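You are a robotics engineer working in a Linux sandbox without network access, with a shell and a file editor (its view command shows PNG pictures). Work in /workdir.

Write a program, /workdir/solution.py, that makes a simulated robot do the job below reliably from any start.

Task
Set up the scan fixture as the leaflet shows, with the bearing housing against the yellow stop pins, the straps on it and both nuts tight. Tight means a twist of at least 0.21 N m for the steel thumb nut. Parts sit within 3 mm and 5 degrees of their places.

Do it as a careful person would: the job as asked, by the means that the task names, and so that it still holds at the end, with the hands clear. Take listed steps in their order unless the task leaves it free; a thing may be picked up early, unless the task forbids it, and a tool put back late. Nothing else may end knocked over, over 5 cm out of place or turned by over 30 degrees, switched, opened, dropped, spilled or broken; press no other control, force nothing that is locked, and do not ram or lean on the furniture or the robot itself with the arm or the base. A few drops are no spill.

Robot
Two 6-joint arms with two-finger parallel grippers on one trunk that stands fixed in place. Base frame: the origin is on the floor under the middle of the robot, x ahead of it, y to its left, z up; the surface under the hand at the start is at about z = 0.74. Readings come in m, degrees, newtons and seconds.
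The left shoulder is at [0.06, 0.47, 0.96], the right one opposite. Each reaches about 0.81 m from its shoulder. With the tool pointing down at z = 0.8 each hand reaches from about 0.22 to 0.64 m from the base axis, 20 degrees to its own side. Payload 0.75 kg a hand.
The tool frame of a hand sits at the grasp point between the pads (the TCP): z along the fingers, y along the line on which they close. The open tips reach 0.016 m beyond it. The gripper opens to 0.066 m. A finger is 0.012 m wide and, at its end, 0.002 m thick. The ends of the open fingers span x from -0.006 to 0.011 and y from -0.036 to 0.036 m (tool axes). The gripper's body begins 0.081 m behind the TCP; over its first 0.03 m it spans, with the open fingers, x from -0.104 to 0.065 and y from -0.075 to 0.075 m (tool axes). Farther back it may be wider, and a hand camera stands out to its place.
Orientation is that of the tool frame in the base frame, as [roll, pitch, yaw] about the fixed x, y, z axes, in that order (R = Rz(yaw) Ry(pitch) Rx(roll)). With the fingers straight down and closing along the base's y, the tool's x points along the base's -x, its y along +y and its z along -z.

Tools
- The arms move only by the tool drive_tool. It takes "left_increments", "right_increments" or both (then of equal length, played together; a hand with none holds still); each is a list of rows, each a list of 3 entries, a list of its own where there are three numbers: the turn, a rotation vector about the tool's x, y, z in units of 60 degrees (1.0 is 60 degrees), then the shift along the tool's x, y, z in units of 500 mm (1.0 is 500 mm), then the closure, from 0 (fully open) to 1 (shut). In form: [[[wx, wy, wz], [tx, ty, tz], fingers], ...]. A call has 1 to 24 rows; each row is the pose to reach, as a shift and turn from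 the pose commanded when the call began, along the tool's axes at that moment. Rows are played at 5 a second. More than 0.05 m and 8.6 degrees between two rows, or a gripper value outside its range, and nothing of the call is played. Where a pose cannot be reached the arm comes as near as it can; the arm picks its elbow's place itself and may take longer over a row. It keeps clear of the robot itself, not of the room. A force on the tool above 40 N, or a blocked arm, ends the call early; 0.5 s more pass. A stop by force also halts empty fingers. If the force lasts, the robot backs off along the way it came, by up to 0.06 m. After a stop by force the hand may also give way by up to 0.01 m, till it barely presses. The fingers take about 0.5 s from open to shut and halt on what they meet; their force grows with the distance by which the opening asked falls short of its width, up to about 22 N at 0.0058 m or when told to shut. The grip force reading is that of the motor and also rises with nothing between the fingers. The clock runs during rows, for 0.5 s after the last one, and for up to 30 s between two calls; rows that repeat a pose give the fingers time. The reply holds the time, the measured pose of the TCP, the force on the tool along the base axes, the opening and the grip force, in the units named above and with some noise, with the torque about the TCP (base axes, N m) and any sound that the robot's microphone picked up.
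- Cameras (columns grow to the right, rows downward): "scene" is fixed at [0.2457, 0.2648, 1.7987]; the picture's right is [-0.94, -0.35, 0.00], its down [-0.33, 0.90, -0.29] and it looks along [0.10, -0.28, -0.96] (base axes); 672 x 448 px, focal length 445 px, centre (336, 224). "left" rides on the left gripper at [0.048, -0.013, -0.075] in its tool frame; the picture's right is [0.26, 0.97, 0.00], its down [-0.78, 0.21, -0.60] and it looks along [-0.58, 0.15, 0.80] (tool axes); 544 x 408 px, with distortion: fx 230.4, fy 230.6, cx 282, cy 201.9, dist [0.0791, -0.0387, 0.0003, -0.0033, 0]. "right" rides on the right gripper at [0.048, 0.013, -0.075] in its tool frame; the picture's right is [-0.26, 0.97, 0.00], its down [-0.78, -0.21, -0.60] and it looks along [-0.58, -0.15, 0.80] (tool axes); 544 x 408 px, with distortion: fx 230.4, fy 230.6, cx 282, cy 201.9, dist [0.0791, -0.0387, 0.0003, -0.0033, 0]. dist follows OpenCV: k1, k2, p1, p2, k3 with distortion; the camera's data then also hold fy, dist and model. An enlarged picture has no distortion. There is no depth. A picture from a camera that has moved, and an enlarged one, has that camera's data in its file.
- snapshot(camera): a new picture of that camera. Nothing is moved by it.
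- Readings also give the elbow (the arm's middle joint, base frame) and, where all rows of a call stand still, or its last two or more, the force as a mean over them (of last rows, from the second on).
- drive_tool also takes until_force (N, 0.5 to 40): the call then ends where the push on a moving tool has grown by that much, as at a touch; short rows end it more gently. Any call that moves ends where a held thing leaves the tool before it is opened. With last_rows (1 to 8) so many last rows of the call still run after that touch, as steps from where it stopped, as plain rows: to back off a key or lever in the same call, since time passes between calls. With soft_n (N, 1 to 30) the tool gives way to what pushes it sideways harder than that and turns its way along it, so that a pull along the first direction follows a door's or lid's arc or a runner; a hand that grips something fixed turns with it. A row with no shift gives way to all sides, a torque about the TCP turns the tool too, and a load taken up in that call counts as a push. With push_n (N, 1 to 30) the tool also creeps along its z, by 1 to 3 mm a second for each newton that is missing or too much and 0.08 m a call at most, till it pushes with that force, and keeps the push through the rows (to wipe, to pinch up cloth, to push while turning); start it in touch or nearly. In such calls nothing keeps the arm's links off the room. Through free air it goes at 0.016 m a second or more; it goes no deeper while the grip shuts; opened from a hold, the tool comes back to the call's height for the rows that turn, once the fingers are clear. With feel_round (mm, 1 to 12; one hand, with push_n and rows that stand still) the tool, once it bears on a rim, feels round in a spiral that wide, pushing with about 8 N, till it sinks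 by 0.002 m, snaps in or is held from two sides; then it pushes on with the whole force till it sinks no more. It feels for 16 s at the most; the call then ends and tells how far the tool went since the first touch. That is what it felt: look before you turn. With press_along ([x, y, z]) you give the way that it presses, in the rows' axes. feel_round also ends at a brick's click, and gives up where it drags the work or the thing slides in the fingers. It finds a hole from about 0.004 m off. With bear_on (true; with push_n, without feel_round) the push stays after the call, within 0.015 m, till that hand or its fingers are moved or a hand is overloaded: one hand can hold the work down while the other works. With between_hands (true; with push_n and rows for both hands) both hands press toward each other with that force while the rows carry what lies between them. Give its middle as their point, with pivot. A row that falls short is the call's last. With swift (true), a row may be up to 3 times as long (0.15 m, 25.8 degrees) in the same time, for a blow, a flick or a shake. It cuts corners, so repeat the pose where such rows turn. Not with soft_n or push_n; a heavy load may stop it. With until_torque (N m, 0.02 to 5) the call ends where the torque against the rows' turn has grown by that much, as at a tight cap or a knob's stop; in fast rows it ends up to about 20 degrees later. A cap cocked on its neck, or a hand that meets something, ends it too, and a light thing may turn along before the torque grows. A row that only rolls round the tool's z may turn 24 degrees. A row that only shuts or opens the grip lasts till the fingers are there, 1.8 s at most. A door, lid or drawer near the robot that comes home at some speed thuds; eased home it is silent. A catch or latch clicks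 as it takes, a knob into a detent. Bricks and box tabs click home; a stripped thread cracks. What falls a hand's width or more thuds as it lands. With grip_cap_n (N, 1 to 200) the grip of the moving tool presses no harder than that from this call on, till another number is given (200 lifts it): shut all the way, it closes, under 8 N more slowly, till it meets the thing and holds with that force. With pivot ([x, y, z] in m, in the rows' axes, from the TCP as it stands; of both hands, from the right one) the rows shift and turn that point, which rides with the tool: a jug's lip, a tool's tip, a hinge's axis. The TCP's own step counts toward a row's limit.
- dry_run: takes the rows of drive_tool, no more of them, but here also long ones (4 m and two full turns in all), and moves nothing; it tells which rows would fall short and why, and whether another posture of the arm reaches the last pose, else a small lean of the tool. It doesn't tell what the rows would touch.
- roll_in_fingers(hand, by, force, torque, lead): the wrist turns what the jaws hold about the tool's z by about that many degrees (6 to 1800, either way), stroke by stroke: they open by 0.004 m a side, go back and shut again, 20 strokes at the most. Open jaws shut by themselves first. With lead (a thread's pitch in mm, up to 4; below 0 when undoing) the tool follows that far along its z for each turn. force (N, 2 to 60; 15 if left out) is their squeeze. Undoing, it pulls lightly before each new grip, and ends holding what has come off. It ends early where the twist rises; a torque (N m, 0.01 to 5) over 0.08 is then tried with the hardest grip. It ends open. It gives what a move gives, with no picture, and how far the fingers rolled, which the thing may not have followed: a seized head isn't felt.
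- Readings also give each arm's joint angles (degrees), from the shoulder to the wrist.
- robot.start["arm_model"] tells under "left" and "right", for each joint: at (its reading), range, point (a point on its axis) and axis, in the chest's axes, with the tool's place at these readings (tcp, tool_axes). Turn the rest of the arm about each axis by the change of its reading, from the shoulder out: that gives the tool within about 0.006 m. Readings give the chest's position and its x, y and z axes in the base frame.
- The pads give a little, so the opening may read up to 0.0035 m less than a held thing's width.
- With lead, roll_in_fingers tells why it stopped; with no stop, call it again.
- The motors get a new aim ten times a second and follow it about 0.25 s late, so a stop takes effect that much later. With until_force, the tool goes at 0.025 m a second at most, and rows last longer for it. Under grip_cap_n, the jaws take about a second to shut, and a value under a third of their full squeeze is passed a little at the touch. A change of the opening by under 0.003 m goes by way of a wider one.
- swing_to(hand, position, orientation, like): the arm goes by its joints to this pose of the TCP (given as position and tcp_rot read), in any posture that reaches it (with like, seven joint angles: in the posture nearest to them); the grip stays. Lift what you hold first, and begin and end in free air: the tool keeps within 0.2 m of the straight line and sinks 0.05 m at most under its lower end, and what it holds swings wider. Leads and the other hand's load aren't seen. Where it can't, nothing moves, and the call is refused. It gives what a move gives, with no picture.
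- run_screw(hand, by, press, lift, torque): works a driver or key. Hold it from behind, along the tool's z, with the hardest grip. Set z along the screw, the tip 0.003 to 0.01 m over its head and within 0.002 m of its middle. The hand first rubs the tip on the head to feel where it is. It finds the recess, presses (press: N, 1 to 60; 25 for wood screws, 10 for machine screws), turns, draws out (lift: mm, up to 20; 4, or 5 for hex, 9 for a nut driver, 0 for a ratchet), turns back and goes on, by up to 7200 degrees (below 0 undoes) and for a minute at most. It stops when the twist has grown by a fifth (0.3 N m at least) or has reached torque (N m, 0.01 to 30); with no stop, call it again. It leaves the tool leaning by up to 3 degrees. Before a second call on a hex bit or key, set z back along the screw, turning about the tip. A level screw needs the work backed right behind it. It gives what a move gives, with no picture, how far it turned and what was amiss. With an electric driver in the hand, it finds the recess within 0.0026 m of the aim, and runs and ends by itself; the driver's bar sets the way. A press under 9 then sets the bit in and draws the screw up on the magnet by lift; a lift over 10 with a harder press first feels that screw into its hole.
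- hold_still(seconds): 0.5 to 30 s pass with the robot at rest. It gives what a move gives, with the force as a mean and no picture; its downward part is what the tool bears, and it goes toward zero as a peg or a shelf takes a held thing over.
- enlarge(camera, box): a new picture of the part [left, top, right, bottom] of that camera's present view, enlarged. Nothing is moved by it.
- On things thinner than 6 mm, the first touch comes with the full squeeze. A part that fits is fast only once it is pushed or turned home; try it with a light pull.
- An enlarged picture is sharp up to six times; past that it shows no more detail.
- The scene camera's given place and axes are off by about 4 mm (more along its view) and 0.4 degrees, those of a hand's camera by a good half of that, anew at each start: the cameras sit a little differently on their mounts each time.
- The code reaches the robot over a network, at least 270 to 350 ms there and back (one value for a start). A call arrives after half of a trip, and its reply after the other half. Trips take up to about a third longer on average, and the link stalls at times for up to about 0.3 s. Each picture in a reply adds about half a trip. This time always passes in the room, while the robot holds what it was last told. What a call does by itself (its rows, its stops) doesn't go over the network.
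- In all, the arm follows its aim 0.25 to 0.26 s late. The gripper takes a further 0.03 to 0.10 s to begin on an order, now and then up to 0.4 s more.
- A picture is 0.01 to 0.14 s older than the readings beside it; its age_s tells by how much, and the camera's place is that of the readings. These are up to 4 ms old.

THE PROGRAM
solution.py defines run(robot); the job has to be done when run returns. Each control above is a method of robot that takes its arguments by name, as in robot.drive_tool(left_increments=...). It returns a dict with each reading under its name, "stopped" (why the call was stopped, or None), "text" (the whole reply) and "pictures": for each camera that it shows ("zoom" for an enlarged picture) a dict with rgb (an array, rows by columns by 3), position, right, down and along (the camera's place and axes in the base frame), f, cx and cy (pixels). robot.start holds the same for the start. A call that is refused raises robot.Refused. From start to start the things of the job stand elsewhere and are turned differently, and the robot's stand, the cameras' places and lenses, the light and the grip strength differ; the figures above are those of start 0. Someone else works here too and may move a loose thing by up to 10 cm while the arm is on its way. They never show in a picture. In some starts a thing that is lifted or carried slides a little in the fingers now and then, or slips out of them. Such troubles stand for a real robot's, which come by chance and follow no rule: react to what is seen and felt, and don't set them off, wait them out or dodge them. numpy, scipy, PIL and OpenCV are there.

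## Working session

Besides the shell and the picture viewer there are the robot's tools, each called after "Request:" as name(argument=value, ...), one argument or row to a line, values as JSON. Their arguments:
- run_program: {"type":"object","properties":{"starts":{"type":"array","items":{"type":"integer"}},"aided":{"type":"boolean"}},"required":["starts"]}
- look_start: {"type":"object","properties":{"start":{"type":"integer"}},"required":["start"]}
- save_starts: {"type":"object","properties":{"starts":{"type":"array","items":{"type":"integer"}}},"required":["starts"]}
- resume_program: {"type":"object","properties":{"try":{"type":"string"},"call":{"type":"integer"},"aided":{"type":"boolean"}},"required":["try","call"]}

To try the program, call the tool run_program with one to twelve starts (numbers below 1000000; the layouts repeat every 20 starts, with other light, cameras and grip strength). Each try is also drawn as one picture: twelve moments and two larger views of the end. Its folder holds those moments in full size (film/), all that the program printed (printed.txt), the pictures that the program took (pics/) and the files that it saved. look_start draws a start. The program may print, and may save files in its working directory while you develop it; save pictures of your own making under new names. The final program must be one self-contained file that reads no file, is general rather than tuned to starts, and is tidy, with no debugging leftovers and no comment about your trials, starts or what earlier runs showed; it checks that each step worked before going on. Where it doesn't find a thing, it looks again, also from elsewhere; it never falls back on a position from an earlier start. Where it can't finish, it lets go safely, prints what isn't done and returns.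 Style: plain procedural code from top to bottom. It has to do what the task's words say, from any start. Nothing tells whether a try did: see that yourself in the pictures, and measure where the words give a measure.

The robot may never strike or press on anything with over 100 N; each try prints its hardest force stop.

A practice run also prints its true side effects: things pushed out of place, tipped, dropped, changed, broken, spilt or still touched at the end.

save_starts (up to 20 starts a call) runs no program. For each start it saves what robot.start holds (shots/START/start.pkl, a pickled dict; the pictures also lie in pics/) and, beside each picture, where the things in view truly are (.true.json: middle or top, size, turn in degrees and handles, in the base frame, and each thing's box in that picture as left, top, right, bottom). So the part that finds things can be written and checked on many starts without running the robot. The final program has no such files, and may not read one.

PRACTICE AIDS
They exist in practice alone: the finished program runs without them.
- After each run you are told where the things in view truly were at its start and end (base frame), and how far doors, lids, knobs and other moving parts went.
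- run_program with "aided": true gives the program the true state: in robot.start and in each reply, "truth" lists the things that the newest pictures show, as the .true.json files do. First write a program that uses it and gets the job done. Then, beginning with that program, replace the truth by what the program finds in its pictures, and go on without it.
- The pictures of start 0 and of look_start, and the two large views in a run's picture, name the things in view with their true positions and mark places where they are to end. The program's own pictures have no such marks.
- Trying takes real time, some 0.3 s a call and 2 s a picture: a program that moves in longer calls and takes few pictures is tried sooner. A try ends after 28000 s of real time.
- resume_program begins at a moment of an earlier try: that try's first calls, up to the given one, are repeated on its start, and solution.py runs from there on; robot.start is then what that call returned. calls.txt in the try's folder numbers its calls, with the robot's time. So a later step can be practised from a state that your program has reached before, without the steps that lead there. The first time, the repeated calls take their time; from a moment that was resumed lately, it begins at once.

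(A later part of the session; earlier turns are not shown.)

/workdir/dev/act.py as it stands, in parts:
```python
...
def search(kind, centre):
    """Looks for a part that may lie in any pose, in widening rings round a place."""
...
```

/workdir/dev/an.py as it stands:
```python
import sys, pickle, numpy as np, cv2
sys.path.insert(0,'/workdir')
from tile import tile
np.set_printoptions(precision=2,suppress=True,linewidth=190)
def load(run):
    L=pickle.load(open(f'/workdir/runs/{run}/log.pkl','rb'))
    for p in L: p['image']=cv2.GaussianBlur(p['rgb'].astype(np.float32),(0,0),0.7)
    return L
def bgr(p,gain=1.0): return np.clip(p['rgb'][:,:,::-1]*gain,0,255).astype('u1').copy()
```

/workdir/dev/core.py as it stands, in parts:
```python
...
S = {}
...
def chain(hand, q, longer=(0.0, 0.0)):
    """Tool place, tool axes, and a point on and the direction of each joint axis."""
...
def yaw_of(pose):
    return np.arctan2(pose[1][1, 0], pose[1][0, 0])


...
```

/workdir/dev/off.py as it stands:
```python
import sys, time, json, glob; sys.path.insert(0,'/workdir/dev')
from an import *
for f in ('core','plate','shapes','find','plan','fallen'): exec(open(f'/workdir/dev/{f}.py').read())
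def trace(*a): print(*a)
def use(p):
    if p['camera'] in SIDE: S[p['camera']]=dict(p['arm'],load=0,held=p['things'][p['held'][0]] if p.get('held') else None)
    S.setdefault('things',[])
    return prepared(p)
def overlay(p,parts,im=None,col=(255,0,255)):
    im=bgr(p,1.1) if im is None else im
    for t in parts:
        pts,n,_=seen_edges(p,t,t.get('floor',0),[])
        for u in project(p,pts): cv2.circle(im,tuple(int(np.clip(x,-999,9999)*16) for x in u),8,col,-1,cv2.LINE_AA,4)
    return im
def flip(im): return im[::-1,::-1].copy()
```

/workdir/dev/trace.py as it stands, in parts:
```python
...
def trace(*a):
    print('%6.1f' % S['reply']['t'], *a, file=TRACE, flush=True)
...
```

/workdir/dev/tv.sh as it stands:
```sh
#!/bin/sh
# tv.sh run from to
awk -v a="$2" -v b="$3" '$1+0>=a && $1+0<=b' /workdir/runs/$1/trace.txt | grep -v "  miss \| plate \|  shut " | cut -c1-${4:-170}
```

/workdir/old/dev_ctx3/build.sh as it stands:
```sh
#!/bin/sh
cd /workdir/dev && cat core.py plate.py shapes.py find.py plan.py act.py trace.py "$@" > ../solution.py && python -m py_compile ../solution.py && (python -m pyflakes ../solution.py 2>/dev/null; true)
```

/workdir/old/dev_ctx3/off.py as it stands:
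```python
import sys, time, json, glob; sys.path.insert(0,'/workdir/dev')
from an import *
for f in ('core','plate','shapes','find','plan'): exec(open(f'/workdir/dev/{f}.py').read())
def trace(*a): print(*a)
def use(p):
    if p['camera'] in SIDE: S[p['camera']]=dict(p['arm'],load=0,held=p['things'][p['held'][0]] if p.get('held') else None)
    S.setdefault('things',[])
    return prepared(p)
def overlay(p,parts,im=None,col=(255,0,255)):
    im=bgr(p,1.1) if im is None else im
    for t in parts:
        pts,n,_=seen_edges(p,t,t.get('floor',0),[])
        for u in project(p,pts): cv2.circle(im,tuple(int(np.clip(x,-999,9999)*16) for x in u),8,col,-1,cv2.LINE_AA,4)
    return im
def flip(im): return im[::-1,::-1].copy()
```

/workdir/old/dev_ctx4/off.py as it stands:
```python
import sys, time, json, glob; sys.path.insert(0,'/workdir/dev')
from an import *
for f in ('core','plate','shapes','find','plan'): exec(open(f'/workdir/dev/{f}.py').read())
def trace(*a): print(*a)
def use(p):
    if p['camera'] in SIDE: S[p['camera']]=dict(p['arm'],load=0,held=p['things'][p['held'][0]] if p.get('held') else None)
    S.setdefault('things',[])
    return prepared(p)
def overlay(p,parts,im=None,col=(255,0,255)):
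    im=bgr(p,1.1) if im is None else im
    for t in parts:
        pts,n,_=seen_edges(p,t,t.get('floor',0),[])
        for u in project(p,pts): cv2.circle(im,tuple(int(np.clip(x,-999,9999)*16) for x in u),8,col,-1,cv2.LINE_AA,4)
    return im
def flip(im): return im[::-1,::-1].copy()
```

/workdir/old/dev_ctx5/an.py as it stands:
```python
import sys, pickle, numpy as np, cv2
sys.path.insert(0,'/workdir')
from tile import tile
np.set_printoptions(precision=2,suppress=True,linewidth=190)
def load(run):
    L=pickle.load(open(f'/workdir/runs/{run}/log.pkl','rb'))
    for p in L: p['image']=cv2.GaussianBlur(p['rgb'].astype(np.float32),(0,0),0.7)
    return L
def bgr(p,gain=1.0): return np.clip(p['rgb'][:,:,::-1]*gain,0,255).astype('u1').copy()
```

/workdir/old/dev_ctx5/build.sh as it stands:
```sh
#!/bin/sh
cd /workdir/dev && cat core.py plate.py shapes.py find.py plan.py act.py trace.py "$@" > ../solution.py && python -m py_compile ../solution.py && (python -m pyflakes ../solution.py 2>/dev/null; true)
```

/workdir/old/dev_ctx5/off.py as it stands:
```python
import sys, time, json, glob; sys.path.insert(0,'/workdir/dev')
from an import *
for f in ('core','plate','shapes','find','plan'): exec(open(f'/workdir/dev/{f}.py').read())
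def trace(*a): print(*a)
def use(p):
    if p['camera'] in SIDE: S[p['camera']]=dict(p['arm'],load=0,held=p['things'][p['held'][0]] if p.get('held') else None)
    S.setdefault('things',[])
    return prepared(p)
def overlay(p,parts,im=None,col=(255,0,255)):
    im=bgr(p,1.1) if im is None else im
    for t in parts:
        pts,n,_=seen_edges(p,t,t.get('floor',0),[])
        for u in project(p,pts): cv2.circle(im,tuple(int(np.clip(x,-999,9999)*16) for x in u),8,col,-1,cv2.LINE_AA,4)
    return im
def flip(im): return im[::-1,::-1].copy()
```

```bash
cd /workdir; dev/tv.sh 019_start45 575 690 150; echo --1010; grep -n "DROP\|take housing\|take left housing\|take right housing" runs/019_start1010/trace.txt | cut -c1-120; grep "housing" runs/019_start1010/trace.txt | grep -v search | cut -c1-160
```

```text
 579.6    sits [-0.21 -0.33  0.07] [ 0.07 -0.01 -0.  ] 0.79
 579.6 == checkpoint 10 (10, 'sleeve') call 285
 588.8 take right sleeve lean 6 at [ 599.88 -217.15  739.98] moved [-0.26 -0.17 -0.01] 0.93
 603.3    in hand [-1.17 -0.73 -0.04] [0.01 0.96 0.  ] 0.85
 613.7    fed [-0.22 -0.9  -7.82] [4.1, 2.1, 2.9]
 618.6    pressed [ 0.84 -0.54 -0.21] [-1.5, -2.1, 6.7]
 618.6    in hand [-0.57  0.74  0.34] [ 0.07  0.93 -0.  ] 0.84
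 618.6    held off [0.33 0.13 0.61]
 623.6    sits [-0.31 -0.04  0.42] [ 0.05 -0.04 -0.  ] 0.95
 623.6 == checkpoint 11 (11, 'housing') call 306
 632.8 take left housing lean 30 at [626.55 307.2  739.99] moved [-0.33  0.62  0.06] 0.66
 644.6    in hand [-0.57  0.61 -3.36] [ 0.08 -0.95 -1.03] 0.53
 644.6    in hand [-0.2   0.81 -4.91] [-0.11  0.37 -6.03] 0.69
 644.6    in hand [-0.36  0.78 -4.88] [-0.03  0.52  3.94] 0.75
 644.6    in hand [-0.24  0.79 -4.85] [-0.04  0.37  2.91] 0.68
 650.4    down [ 2.52 -3.2   6.32]
 654.9    hop [-1.18 -3.36  7.02] -0.43 [0.02 3.21 0.61] [-3.6, 0.6, 4.5]
 659.1    hop [-1.72 -1.87  6.81] -0.23 [0.86 1.5  1.17] [-11.2, 9.2, 5.1]
 663.1    hop [-0.14 -0.89  6.84] -0.07 [-0.75  0.58 -0.65] [-10.6, 8.8, 4.3]
 667.2    hop [ 0.82 -1.13  6.87] 0.07 [-1.73  0.92 -1.82] [1.9, -2.4, 3.8]
 671.2    hop [0.15 0.12 6.96] -0.2 [-1.27 -0.32 -0.98] [-8.7, 8.4, 3.9]
 683.1    housing [560.98  -1.8  793.53] -0.24 [-0.76  2.36 -0.42] 0.24 [([0.558, -0.001, 0.819], -79.0, 7)]
--1010
29: 148.7 DROPPED INJECTED standoff [553.9  108.08 861.1 ]
135: 540.1 DROPPED INJECTED pin [518.13 -52.75 862.57]
234:1212.7 DROPPED INJECTED sleeve [ 508.2  -167.02  850.24]
269:1330.2 take left housing lean 30 at [639.34 281.88 739.98] moved [-0.19  0.06  0.03] 0.62
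273:1344.1 DROPPED INJECTED housing [570.91  28.3  858.92]
  42.6 found housing [639.34 281.88 739.98] 0.69
1321.1 == checkpoint 14 (11, 'housing') call 514
1330.2 take left housing lean 30 at [639.34 281.88 739.98] moved [-0.19  0.06  0.03] 0.62
1344.1 DROPPED INJECTED housing [570.91  28.3  858.92]
1348.1 == checkpoint 15 ('housing', 'dropped') call 525
2060.4 TROUBLE a housing cannot be found
```

View /workdir/runs/019_start45/film.png

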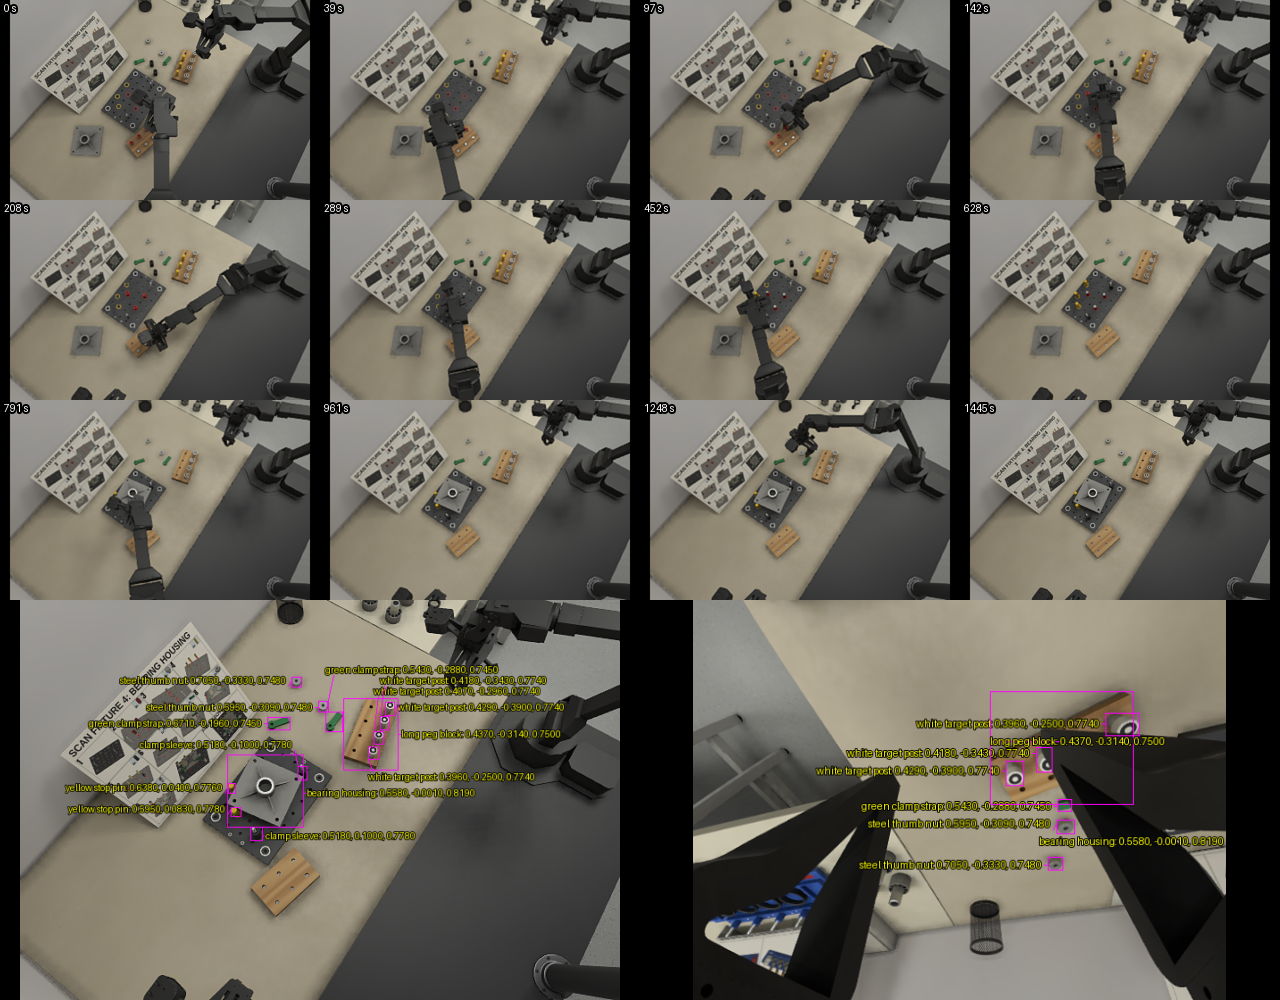

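```bash
cd /workdir; cat > /tmp/h1.py <<'E'
exec(open('/workdir/dev/off.py').read())
ims=[]
for run in ('019_start45','019_start40','019_start42','019_start44'):
    L=load(run)
    P=[p for p in L if p['tag']=='housing' and p.get('held')]
    p=P[0]; S['things']=p['things']; S['blocks']=p['blocks']; p=use(p); part=p['things'][p['held'][0]]
    print(run,len(P),p['t'],p['f'],[ (t['centre'],t['yaw']) for t in p['truth'] if 'housing' in t['name']], part['pose'][0], np.degrees(yaw_of(part['pose'])))
    ims.append(flip(overlay(p,[part])))
cv2.imwrite('/tmp/h1.png',np.vstack([np.hstack(ims[:2]),np.hstack(ims[2:])]))
E
python /tmp/h1.py
```

```text
019_start45 1 644.6 288.2 [([0.55, -0.005, 0.84], -86.0)] [ 0.55 -0.01  0.83] -0.3188456715213196
019_start40 1 623.2 288.2 [([0.549, -0.006, 0.843], -91.0)] [ 0.55 -0.01  0.82] -0.5399923062216886
019_start42 2 647.0 288.2 [([0.549, -0.004, 0.845], -91.0)] [ 0.55 -0.01  0.83] 89.33696821853455
019_start44 2 687.7 288.2 [([0.549, -0.006, 0.85], -90.0)] [ 0.55 -0.01  0.83] 89.76848595268324
```

View /tmp/h1.png

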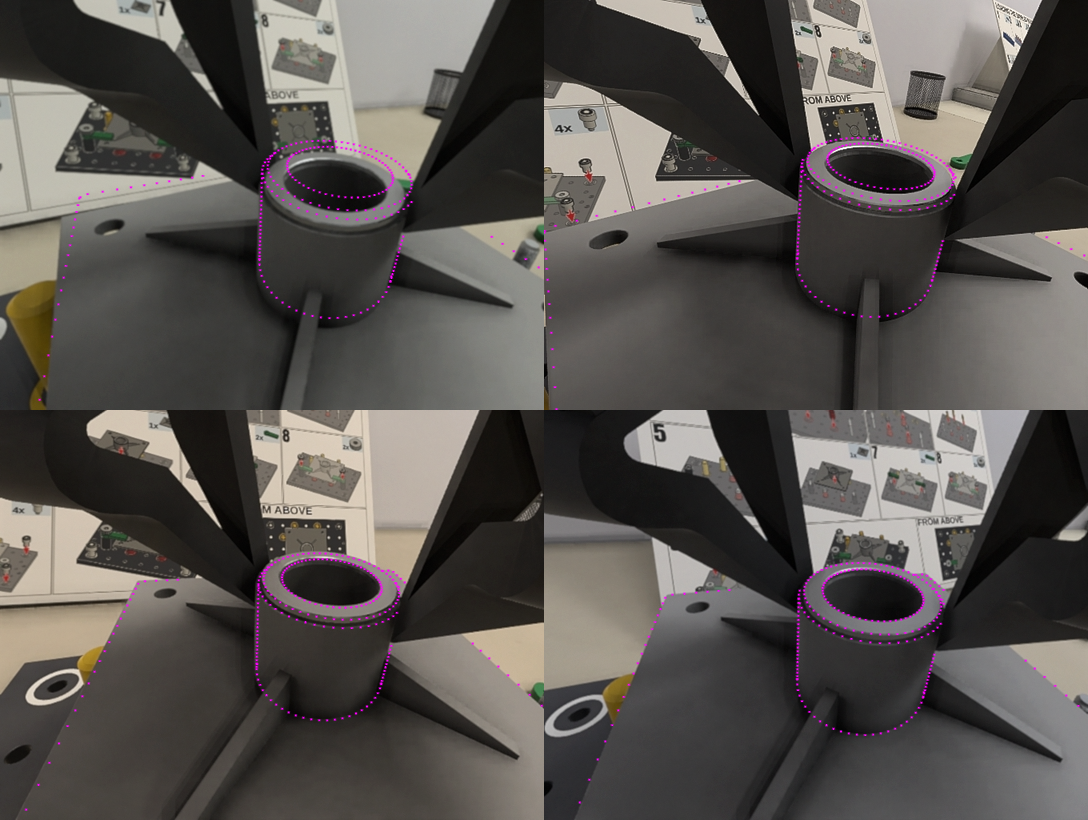

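```bash
cd /workdir; cat > dev/slides.py <<'E'
import re,sys,glob,numpy as np
for f in sorted(sum([glob.glob(f'/workdir/runs/{p}_*/trace.txt') for p in sys.argv[1:]],[])):
    out=[];n=0; L=open(f).read().split('\n')
    for i,l in enumerate(L):
        m=re.search(r'take (\w+) (\w+) lean (\d+)',l)
        if not m: continue
        n+=1; fits=[]
        for k in L[i+1:i+25]:
            if ' take ' in k or (fits and 'in hand' not in k): break
            if 'DROPPED' in k and 'INJ' not in k: out.append('%s:DROP@%s'%(m[2],l.split()[0])); break
            if 'in hand' in k:
                v=[float(x) for x in re.findall(r'-?\d+\.\d*',k)]; fits.append(v[1:])
        if fits:
            b=max(fits,key=lambda v:v[6])
            if np.linalg.norm(b[:3])>3.2 or max(map(abs,b[3:6]))>5: out.append('%s(%.0f,%.0f|%.0f,%.0f|%.2f)'%(m[2],b[0],b[2],b[4],b[5],b[6]))
    print(f.split('/')[-2],n,' '.join(out))
E
python dev/slides.py 018 019
```

```text
018_start1 20 
018_start10 25 standoff(1,-3|-0,0|0.93) strap(1,0|-1,-6|0.79)
018_start11 24 strap(4,1|1,12|0.85)
018_start13 24 strap(-1,-1|-3,-12|0.55)
018_start28 26 strap(0,-1|-1,-12|0.70)
018_start29 24 
018_start3 19 
018_start32 26 strap(-1,-1|-4,-8|0.65)
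018_start36 26 strap(4,-1|-1,-1|0.65) post(-15,7|32,-0|0.89)
018_start5 23 
018_start6 23 
018_start7 26 strap(-3,-1|-2,-17|0.66) post(-0,-14|1,0|0.89)
019_start1006 27 button(-1,9|-0,-0|0.92)
019_start1007 30 pin(-4,-1|-1,-0|0.85) housing(0,-6|0,3|0.87)
019_start1008 26 
019_start1009 6 
019_start1010 19 
019_start1011 23 standoff(3,2|0,0|0.91) post(-0,-3|-1,-0|0.97)
019_start40 27 strap(-0,0|-3,-6|0.68)
019_start41 25 nut(6,2|4,-0|0.70)
019_start42 26 
019_start43 29 strap(2,1|0,8|0.87) strap(0,0|1,16|0.48) nut:DROP@1150.3 nut(1,-7|1,0|0.76) post(1,-10|-2,0|0.94)
019_start44 29 strap:DROP@811.6 strap:DROP@1000.7 nut:DROP@1426.1
019_start45 15 housing(-0,-5|1,4|0.75)
```

```bash
cd /workdir; for s in 1006 1008 1009; do echo "-- $s"; grep "DROP\|STUCK\|TROUB\|search\|closer\|rake\|not there\|no grip\|SITS AG\|stopped\|take.* \(button\|standoff\)" runs/019_start$s/trace.txt | grep -v "found\|torque\|twist" | cut -c1-140 | awk '/INJECTED button/{f=1} f||s!=1006{n++; if(n<=24) print}' s=$s; done
```

```text
-- 1006
 248.4 DROPPED INJECTED button [500.57 165.13 857.87]
 263.2 take left button lean 36 at [444.65 257.09 761.02] moved [-0.64  0.46 -0.03] 1.0
 297.8 take left button lean 27 at [469.86 216.28 761.01] moved [-1.17  0.6  -0.02] 0.96
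 329.2 not there button
 339.9 take left button lean 12 at [480.7  197.67 761.02] moved [0. 0. 0.] 0.71
 450.2 STUCK the button does not go in
 471.6 not there button
 481.6 take left button lean 12 at [308.62  28.76 760.99] moved [-2.4   4.6  -0.02] 0.51
 486.3    no grip [-0.43  0.56 -0.83]
 493.3 not there button
 503.6 take left button lean 12 at [308.24  29.37 761.  ] moved [-2.04  3.81 -0.02] 0.51
 509.5    no grip [ 0.53 -0.73  0.86]
 516.9 take left button lean 12 at [306.2   33.18 760.98] moved [-0.2   0.99 -0.03] 0.51
 522.8    no grip [ 0.67 -0.23  0.44]
 529.9 take left button lean 12 at [306.    34.17 760.95] moved [0. 0. 0.] 0.51
 534.4    no grip [ 0.23  1.45 -0.38]
 548.1 take left button lean 12 at [308.25  29.4  760.99] moved [-1.89  4.05 -0.02] 0.51
 552.6    no grip [ 0.03 -0.69  0.4 ]
 559.8 take left button lean 12 at [306.36  33.45 760.97] moved [0. 0. 0.] 0.51
 564.2    no grip [ 0.66 -0.    0.22]
 577.7 not there button
 587.8 take left button lean 12 at [308.78  28.5  760.99] moved [0. 0. 0.] 0.71
 592.2    no grip [ 0.4   0.67 -0.59]
 606.4 take left button lean 12 at [308.49  28.56 760.99] moved [-2.31  4.94 -0.02] 0.52
-- 1008
 106.8 take left standoff lean 42 at [520.76 235.8  760.99] moved [ 0.76  0.14 -0.08] 0.89
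 119.1 DROPPED INJECTED standoff [542.7  167.45 860.12]
 141.7 search standoff [542.7  167.45 761.  ] [532.34 179.   748.44] 0.69
 169.1    closer [532.17 179.28 748.67] [-0.08 -1.   -0.01] 0.85 [([0.527, 0.332, 0.769], -95.0, 0), ([0.523, 0.284, 0.769], -95.0, 0), ([0.
 203.9 take left standoff lean 1 at [532.17 179.28 748.67] moved [0.25 0.27 0.06] 0.87
 229.7 take left standoff lean 34 at [311.61  28.23 748.92] moved [-0.24  0.18  0.01] 0.9
 246.0    no grip [-0.9   4.29 54.08]
 271.8 search standoff [311.37  28.41 761.  ] [311.17  27.9  748.11] 0.67
 302.3    closer [311.24  27.73 748.23] [-0.71 -0.71 -0.01] 0.77 [([0.527, 0.332, 0.769], -95.0, 0), ([0.523, 0.284, 0.769], -95.0, 0), ([0.
 321.5 take left standoff lean 35 at [311.24  27.73 748.23] moved [0.29 0.9  0.06] 0.89
 338.5    no grip [-1.03  4.61 50.83]
 364.3 search standoff [311.53  28.63 761.  ] [311.3   27.7  748.04] 0.63
 394.0    closer [311.32  27.42 747.58] [-0.71 -0.71 -0.01] 0.7 [([0.527, 0.332, 0.769], -95.0, 0), ([0.523, 0.284, 0.769], -95.0, 0), ([0.3
 411.9 take left standoff lean 35 at [311.32  27.42 747.58] moved [0.11 1.13 0.08] 0.82
 428.5    no grip [-0.45  4.94 52.17]
 454.2 search standoff [311.43  28.55 761.  ] [311.24  27.66 748.09] 0.67
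 482.6    closer [311.27  27.67 747.96] [-0.71 -0.71 -0.01] 0.73 [([0.527, 0.332, 0.769], -95.0, 0), ([0.523, 0.284, 0.769], -95.0, 0), ([0.
 500.4 take left standoff lean 35 at [311.27  27.67 747.96] moved [0.1  0.9  0.06] 0.86
 516.9    no grip [-0.57  6.1  57.45]
 543.0 search standoff [311.37  28.56 761.  ] [311.27  27.69 748.25] 0.64
 571.3    closer [311.38  27.65 748.  ] [-0.71 -0.71 -0.01] 0.75 [([0.527, 0.332, 0.769], -95.0, 0), ([0.523, 0.284, 0.769], -95.0, 0), ([0.
 588.7 take left standoff lean 35 at [311.38  27.65 748.  ] moved [0.27 0.85 0.06] 0.87
 606.3    no grip [-0.95  4.71 54.23]
 632.5 search standoff [311.66  28.49 761.  ] [311.26  27.66 748.4 ] 0.65
-- 1009
 108.0 take left standoff lean 45 at [486.07 256.65 761.  ] moved [-0.94 -0.15 -0.12] 0.85
 119.1 DROPPED INJECTED standoff [534.37 143.58 860.89]
 141.9 search standoff [534.37 143.58 761.  ] [594.78  78.19 760.8 ] 0.04
 168.5 search standoff [654.37 143.58 761.  ] [717.09 162.51 748.41] 0.68
 191.9    closer [716.81 162.37 748.41] [-0.44 -0.9  -0.01] 0.86 [([0.482, 0.305, 0.769], -89.0, 0), ([0.711, 0.156, 0.749], 153.0, 90), ([0
 191.9 rake left [702.28 155.07 769.73] [-11.48  27.72   0.  ]
 235.6 search standoff [716.81 162.37 761.  ] [716.06 163.34 748.47] 0.84
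 261.0    closer [716.42 163.27 748.35] [-0.44 -0.9  -0.01] 0.82 [([0.482, 0.305, 0.769], -89.0, 0), ([0.711, 0.157, 0.749], 154.0, 90), ([0
 261.0 rake left [701.83 155.97 769.64] [-11.48  27.72   0.  ]
 305.6 search standoff [716.42 163.27 761.  ] [716.44 163.28 748.27] 0.79
 332.9    closer [716.38 163.4  748.54] [-0.44 -0.9  -0.01] 0.84 [([0.482, 0.305, 0.769], -89.0, 0), ([0.711, 0.157, 0.749], 154.0, 90), ([0
 332.9 rake left [701.84 156.09 769.84] [-11.48  27.72   0.  ]
 378.2 search standoff [716.38 163.4  761.  ] [716.39 163.11 748.23] 0.72
 403.5    closer [716.25 163.44 748.42] [-0.44 -0.9  -0.01] 0.93 [([0.482, 0.305, 0.769], -89.0, 0), ([0.711, 0.157, 0.749], 154.0, 90), ([0
 403.5 rake left [701.71 156.13 769.73] [-11.48  27.72   0.  ]
 446.8 search standoff [716.25 163.44 761.  ] [716.96 163.41 747.97] 0.68
 472.4    closer [716.51 163.31 748.49] [-0.43 -0.9  -0.01] 0.8 [([0.482, 0.305, 0.769], -89.0, 0), ([0.711, 0.157, 0.749], 154.0, 90), ([0.
 472.4 rake left [702.   155.98 769.79] [-11.48  27.72   0.  ]
 516.2 search standoff [716.51 163.31 761.  ] [716.6  163.21 748.39] 0.84
 542.3    closer [716.88 163.29 747.93] [-0.43 -0.9  -0.01] 0.64 [([0.482, 0.305, 0.769], -89.0, 0), ([0.711, 0.157, 0.749], 153.0, 90), ([0
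 542.3 rake left [702.45 155.97 769.29] [-11.48  27.72   0.  ]
 586.3 search standoff [716.88 163.29 761.  ] [715.54 165.44 748.15] 0.85
 611.9    closer [715.37 165.47 748.51] [-0.44 -0.9  -0.01] 0.92 [([0.482, 0.305, 0.769], -89.0, 0), ([0.71, 0.159, 0.749], 153.0, 90), ([0.
 611.9 rake left [700.71 158.21 769.84] [-11.48  27.72   0.  ]
```

```bash
cd /workdir; ls runs/019_start1008; awk '$0 ~ /23[0-9]\.[0-9]|24[0-9]\.[0-9]/' runs/019_start1008/calls.txt | head -12 | cut -c1-250; python - <<'E'
exec(open('/workdir/dev/off.py').read())
for run,a,b in (('019_start1008',229,247),('019_start1009',192,215)):
    C=pickle.load(open(f'/workdir/runs/{run}/calls.pkl','rb'))
    for c in C:
        if a<c['t']<b: print(c['t'],c['hand'],'aim',np.degrees(c['aim']).round(1),'q',np.degrees(c['q']).round(1),(chain(c['hand'],c['q'])[0]*1000).round(),c['force'])
E
grep "DROP\|STUCK\|TROUB\|search\|closer\|rake\|not there\|no grip\|SITS AG\|stopped\|take.* strap" runs/019_start1011/trace.txt | grep -v "found\|torque\|twist" | cut -c1-130 | awk '/INJECTED strap/{f=1} f{n++; if(n<=22) print}'
```

```text
calls.pkl
calls.txt
ckpt.pkl
film
film.png
log.pkl
pics
printed.txt
solution.py
trace.txt
96 230.1 s enlarge
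97 231.6 s drive_tool
98 235.1 s drive_tool
99 238.6 s drive_tool
100 242.2 s drive_tool
101 246.0 s drive_tool
102 248.2 s drive_tool
103 249.9 s drive_tool
410 1230.0 s enlarge
411 1233.6 s drive_tool
412 1234.0 s enlarge
229.7 left aim [ 74.7  56.4  55.1 -30.2  85.2 -51.6] q [ 74.6  55.7  55.2 -29.8  86.8 -52.7] [291.   4. 807.] [0.6, -1.7, 2.7]
231.6 left aim [ 74.7  60.4  54.3 -30.3  82.2 -49.8] q [ 74.6  55.7  55.7 -30.   87.1 -52.6] [290.   7. 806.] [-1.4, 6.1, 2.0]
235.1 left aim [ 74.7  60.6  54.2 -30.4  82.  -49.6] q [ 74.7  55.6  55.8 -30.   87.5 -52.8] [290.   9. 807.] [-1.6, 5.8, 2.4]
238.6 left aim [ 74.7  60.8  54.  -30.4  82.  -49.5] q [ 74.7  55.9  55.  -30.1  88.2 -52.7] [290.   8. 808.] [0.7, -0.9, 2.6]
242.2 left aim [ 74.7  60.8  54.  -30.3  82.  -49.4] q [ 74.7  55.9  55.1 -30.1  88.3 -52.5] [290.   9. 808.] [0.9, -2.5, 1.5]
246.0 left aim [ 74.7  60.8  53.9 -30.4  82.  -49.4] q [ 74.8  55.8  55.  -30.   88.7 -52.6] [289.   9. 810.] [0.6, -2.0, 1.8]
207.0 left aim [26.4 59.8 51.7 -1.3 18.7 -0.6] q [26.3 61.  52.2 -1.4 19.4 -0.6] [701. 155. 800.] [-3.3, 3.5, 0.9]
209.5 left aim [26.1 62.7 50.7 -1.4 16.8 -0.6] q [26.2 63.8 51.6 -0.8 17.3 -1.2] [700. 155. 775.] [-10.2, 4.5, 1.5]
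211.1 left aim [26.1 62.8 50.6 -1.6 17.1 -0.3] q [26.2 63.9 51.3 -1.5 17.7 -0.7] [701. 156. 775.] [-9.9, 6.5, 2.8]
1767.6 DROPPED INJECTED strap [437.4    6.3  848.66]
1793.8 search strap [437.4   6.3 761. ] [437.88  -0.4  752.51] 0.6
1830.3    closer [437.88  -0.1  752.19] [-1.   -0.01  0.02] 0.67 [([0.517, 0.08, 0.805], -91.0, 1)]
1830.3 rake left [433.81  -0.79 780.01] [-11.48  27.72   0.  ]
1894.4 search strap [437.88  -0.1  761.  ] [438.77   1.11 752.53] 0.56
1927.7    closer [438.79   0.96 752.49] [-1.   -0.    0.01] 0.64 [([0.517, 0.08, 0.805], -91.0, 1)]
1927.7 rake left [434.62   0.23 780.27] [-11.48  27.72   0.  ]
1979.8 search strap [438.79   0.96 761.  ] [440.06  -0.38 752.45] 0.64
2015.5    closer [440.12  -0.31 752.41] [-1.    0.   -0.02] 0.68 [([0.517, 0.08, 0.805], -91.0, 1)]
2015.5 rake left [435.65  -0.93 780.06] [-11.48  27.72   0.  ]
2075.3 search strap [440.12  -0.31 761.  ] [440.     0.83 751.16] 0.65
2104.0    closer [439.69   0.78 752.15] [-1.    0.   -0.02] 0.71 [([0.517, 0.08, 0.805], -91.0, 1)]
2104.0 rake left [435.21   0.13 779.8 ] [-11.48  27.72   0.  ]
2159.3 search strap [439.69   0.78 761.  ] [439.34   2.59 752.5 ] 0.64
2196.7    closer [439.23   2.83 751.93] [-1.    0.03  0.01] 0.7 [([0.517, 0.08, 0.805], -91.0, 1)]
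2196.7 rake left [435.03   2.39 779.7 ] [-11.48  27.72   0.  ]
2253.8 search strap [439.23   2.83 761.  ] [439.2    3.56 751.48] 0.65
2289.8    closer [439.31   3.81 751.49] [-1.    0.02 -0.01] 0.72 [([0.517, 0.08, 0.805], -91.0, 1)]
2289.8 rake left [434.89   3.3  779.16] [-11.48  27.72   0.  ]
2341.2 search strap [439.31   3.81 761.  ] [439.24   5.89 751.75] 0.69
2377.2    closer [439.38   6.2  751.38] [-1.    0.03 -0.01] 0.74 [([0.517, 0.08, 0.805], -91.0, 1)]
2377.2 rake left [434.97   5.75 779.06] [-11.48  27.72   0.  ]
```

```bash
cd /workdir; ls dev; wc -l dev/*.py; cat dev/build.sh
```

```text
act.py
an.py
build.sh
core.py
droptest.py
e1.py
e10.py
e2.py
e3.py
e4.py
e5.py
e6.py
e7.py
e8.py
e9.py
ed.py
fallen.py
find.py
fingerfit.py
kin.py
main.py
mock.py
off.py
plan.py
plantest.py
plate.py
plate0.py
routetest.py
shapes.py
slides.py
trace.py
tv.sh
vis0.py
   621 dev/act.py
     9 dev/an.py
   334 dev/core.py
    24 dev/droptest.py
    48 dev/e1.py
    37 dev/e10.py
    61 dev/e2.py
    55 dev/e3.py
    31 dev/e4.py
    27 dev/e5.py
    21 dev/e6.py
    11 dev/e7.py
    28 dev/e8.py
    47 dev/e9.py
     8 dev/ed.py
    89 dev/fallen.py
   199 dev/find.py
    50 dev/fingerfit.py
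    42 dev/kin.py
    19 dev/main.py
    60 dev/mock.py
    15 dev/off.py
   229 dev/plan.py
    21 dev/plantest.py
   230 dev/plate.py
    83 dev/plate0.py
    17 dev/routetest.py
   149 dev/shapes.py
    16 dev/slides.py
    45 dev/trace.py
    25 dev/vis0.py
  2651 total
#!/bin/sh
cd /workdir/dev && cat core.py plate.py shapes.py find.py plan.py fallen.py act.py trace.py "$@" > ../solution.py && python -m py_compile ../solution.py && (python -m pyflakes ../solution.py 2>/dev/null; true)
```

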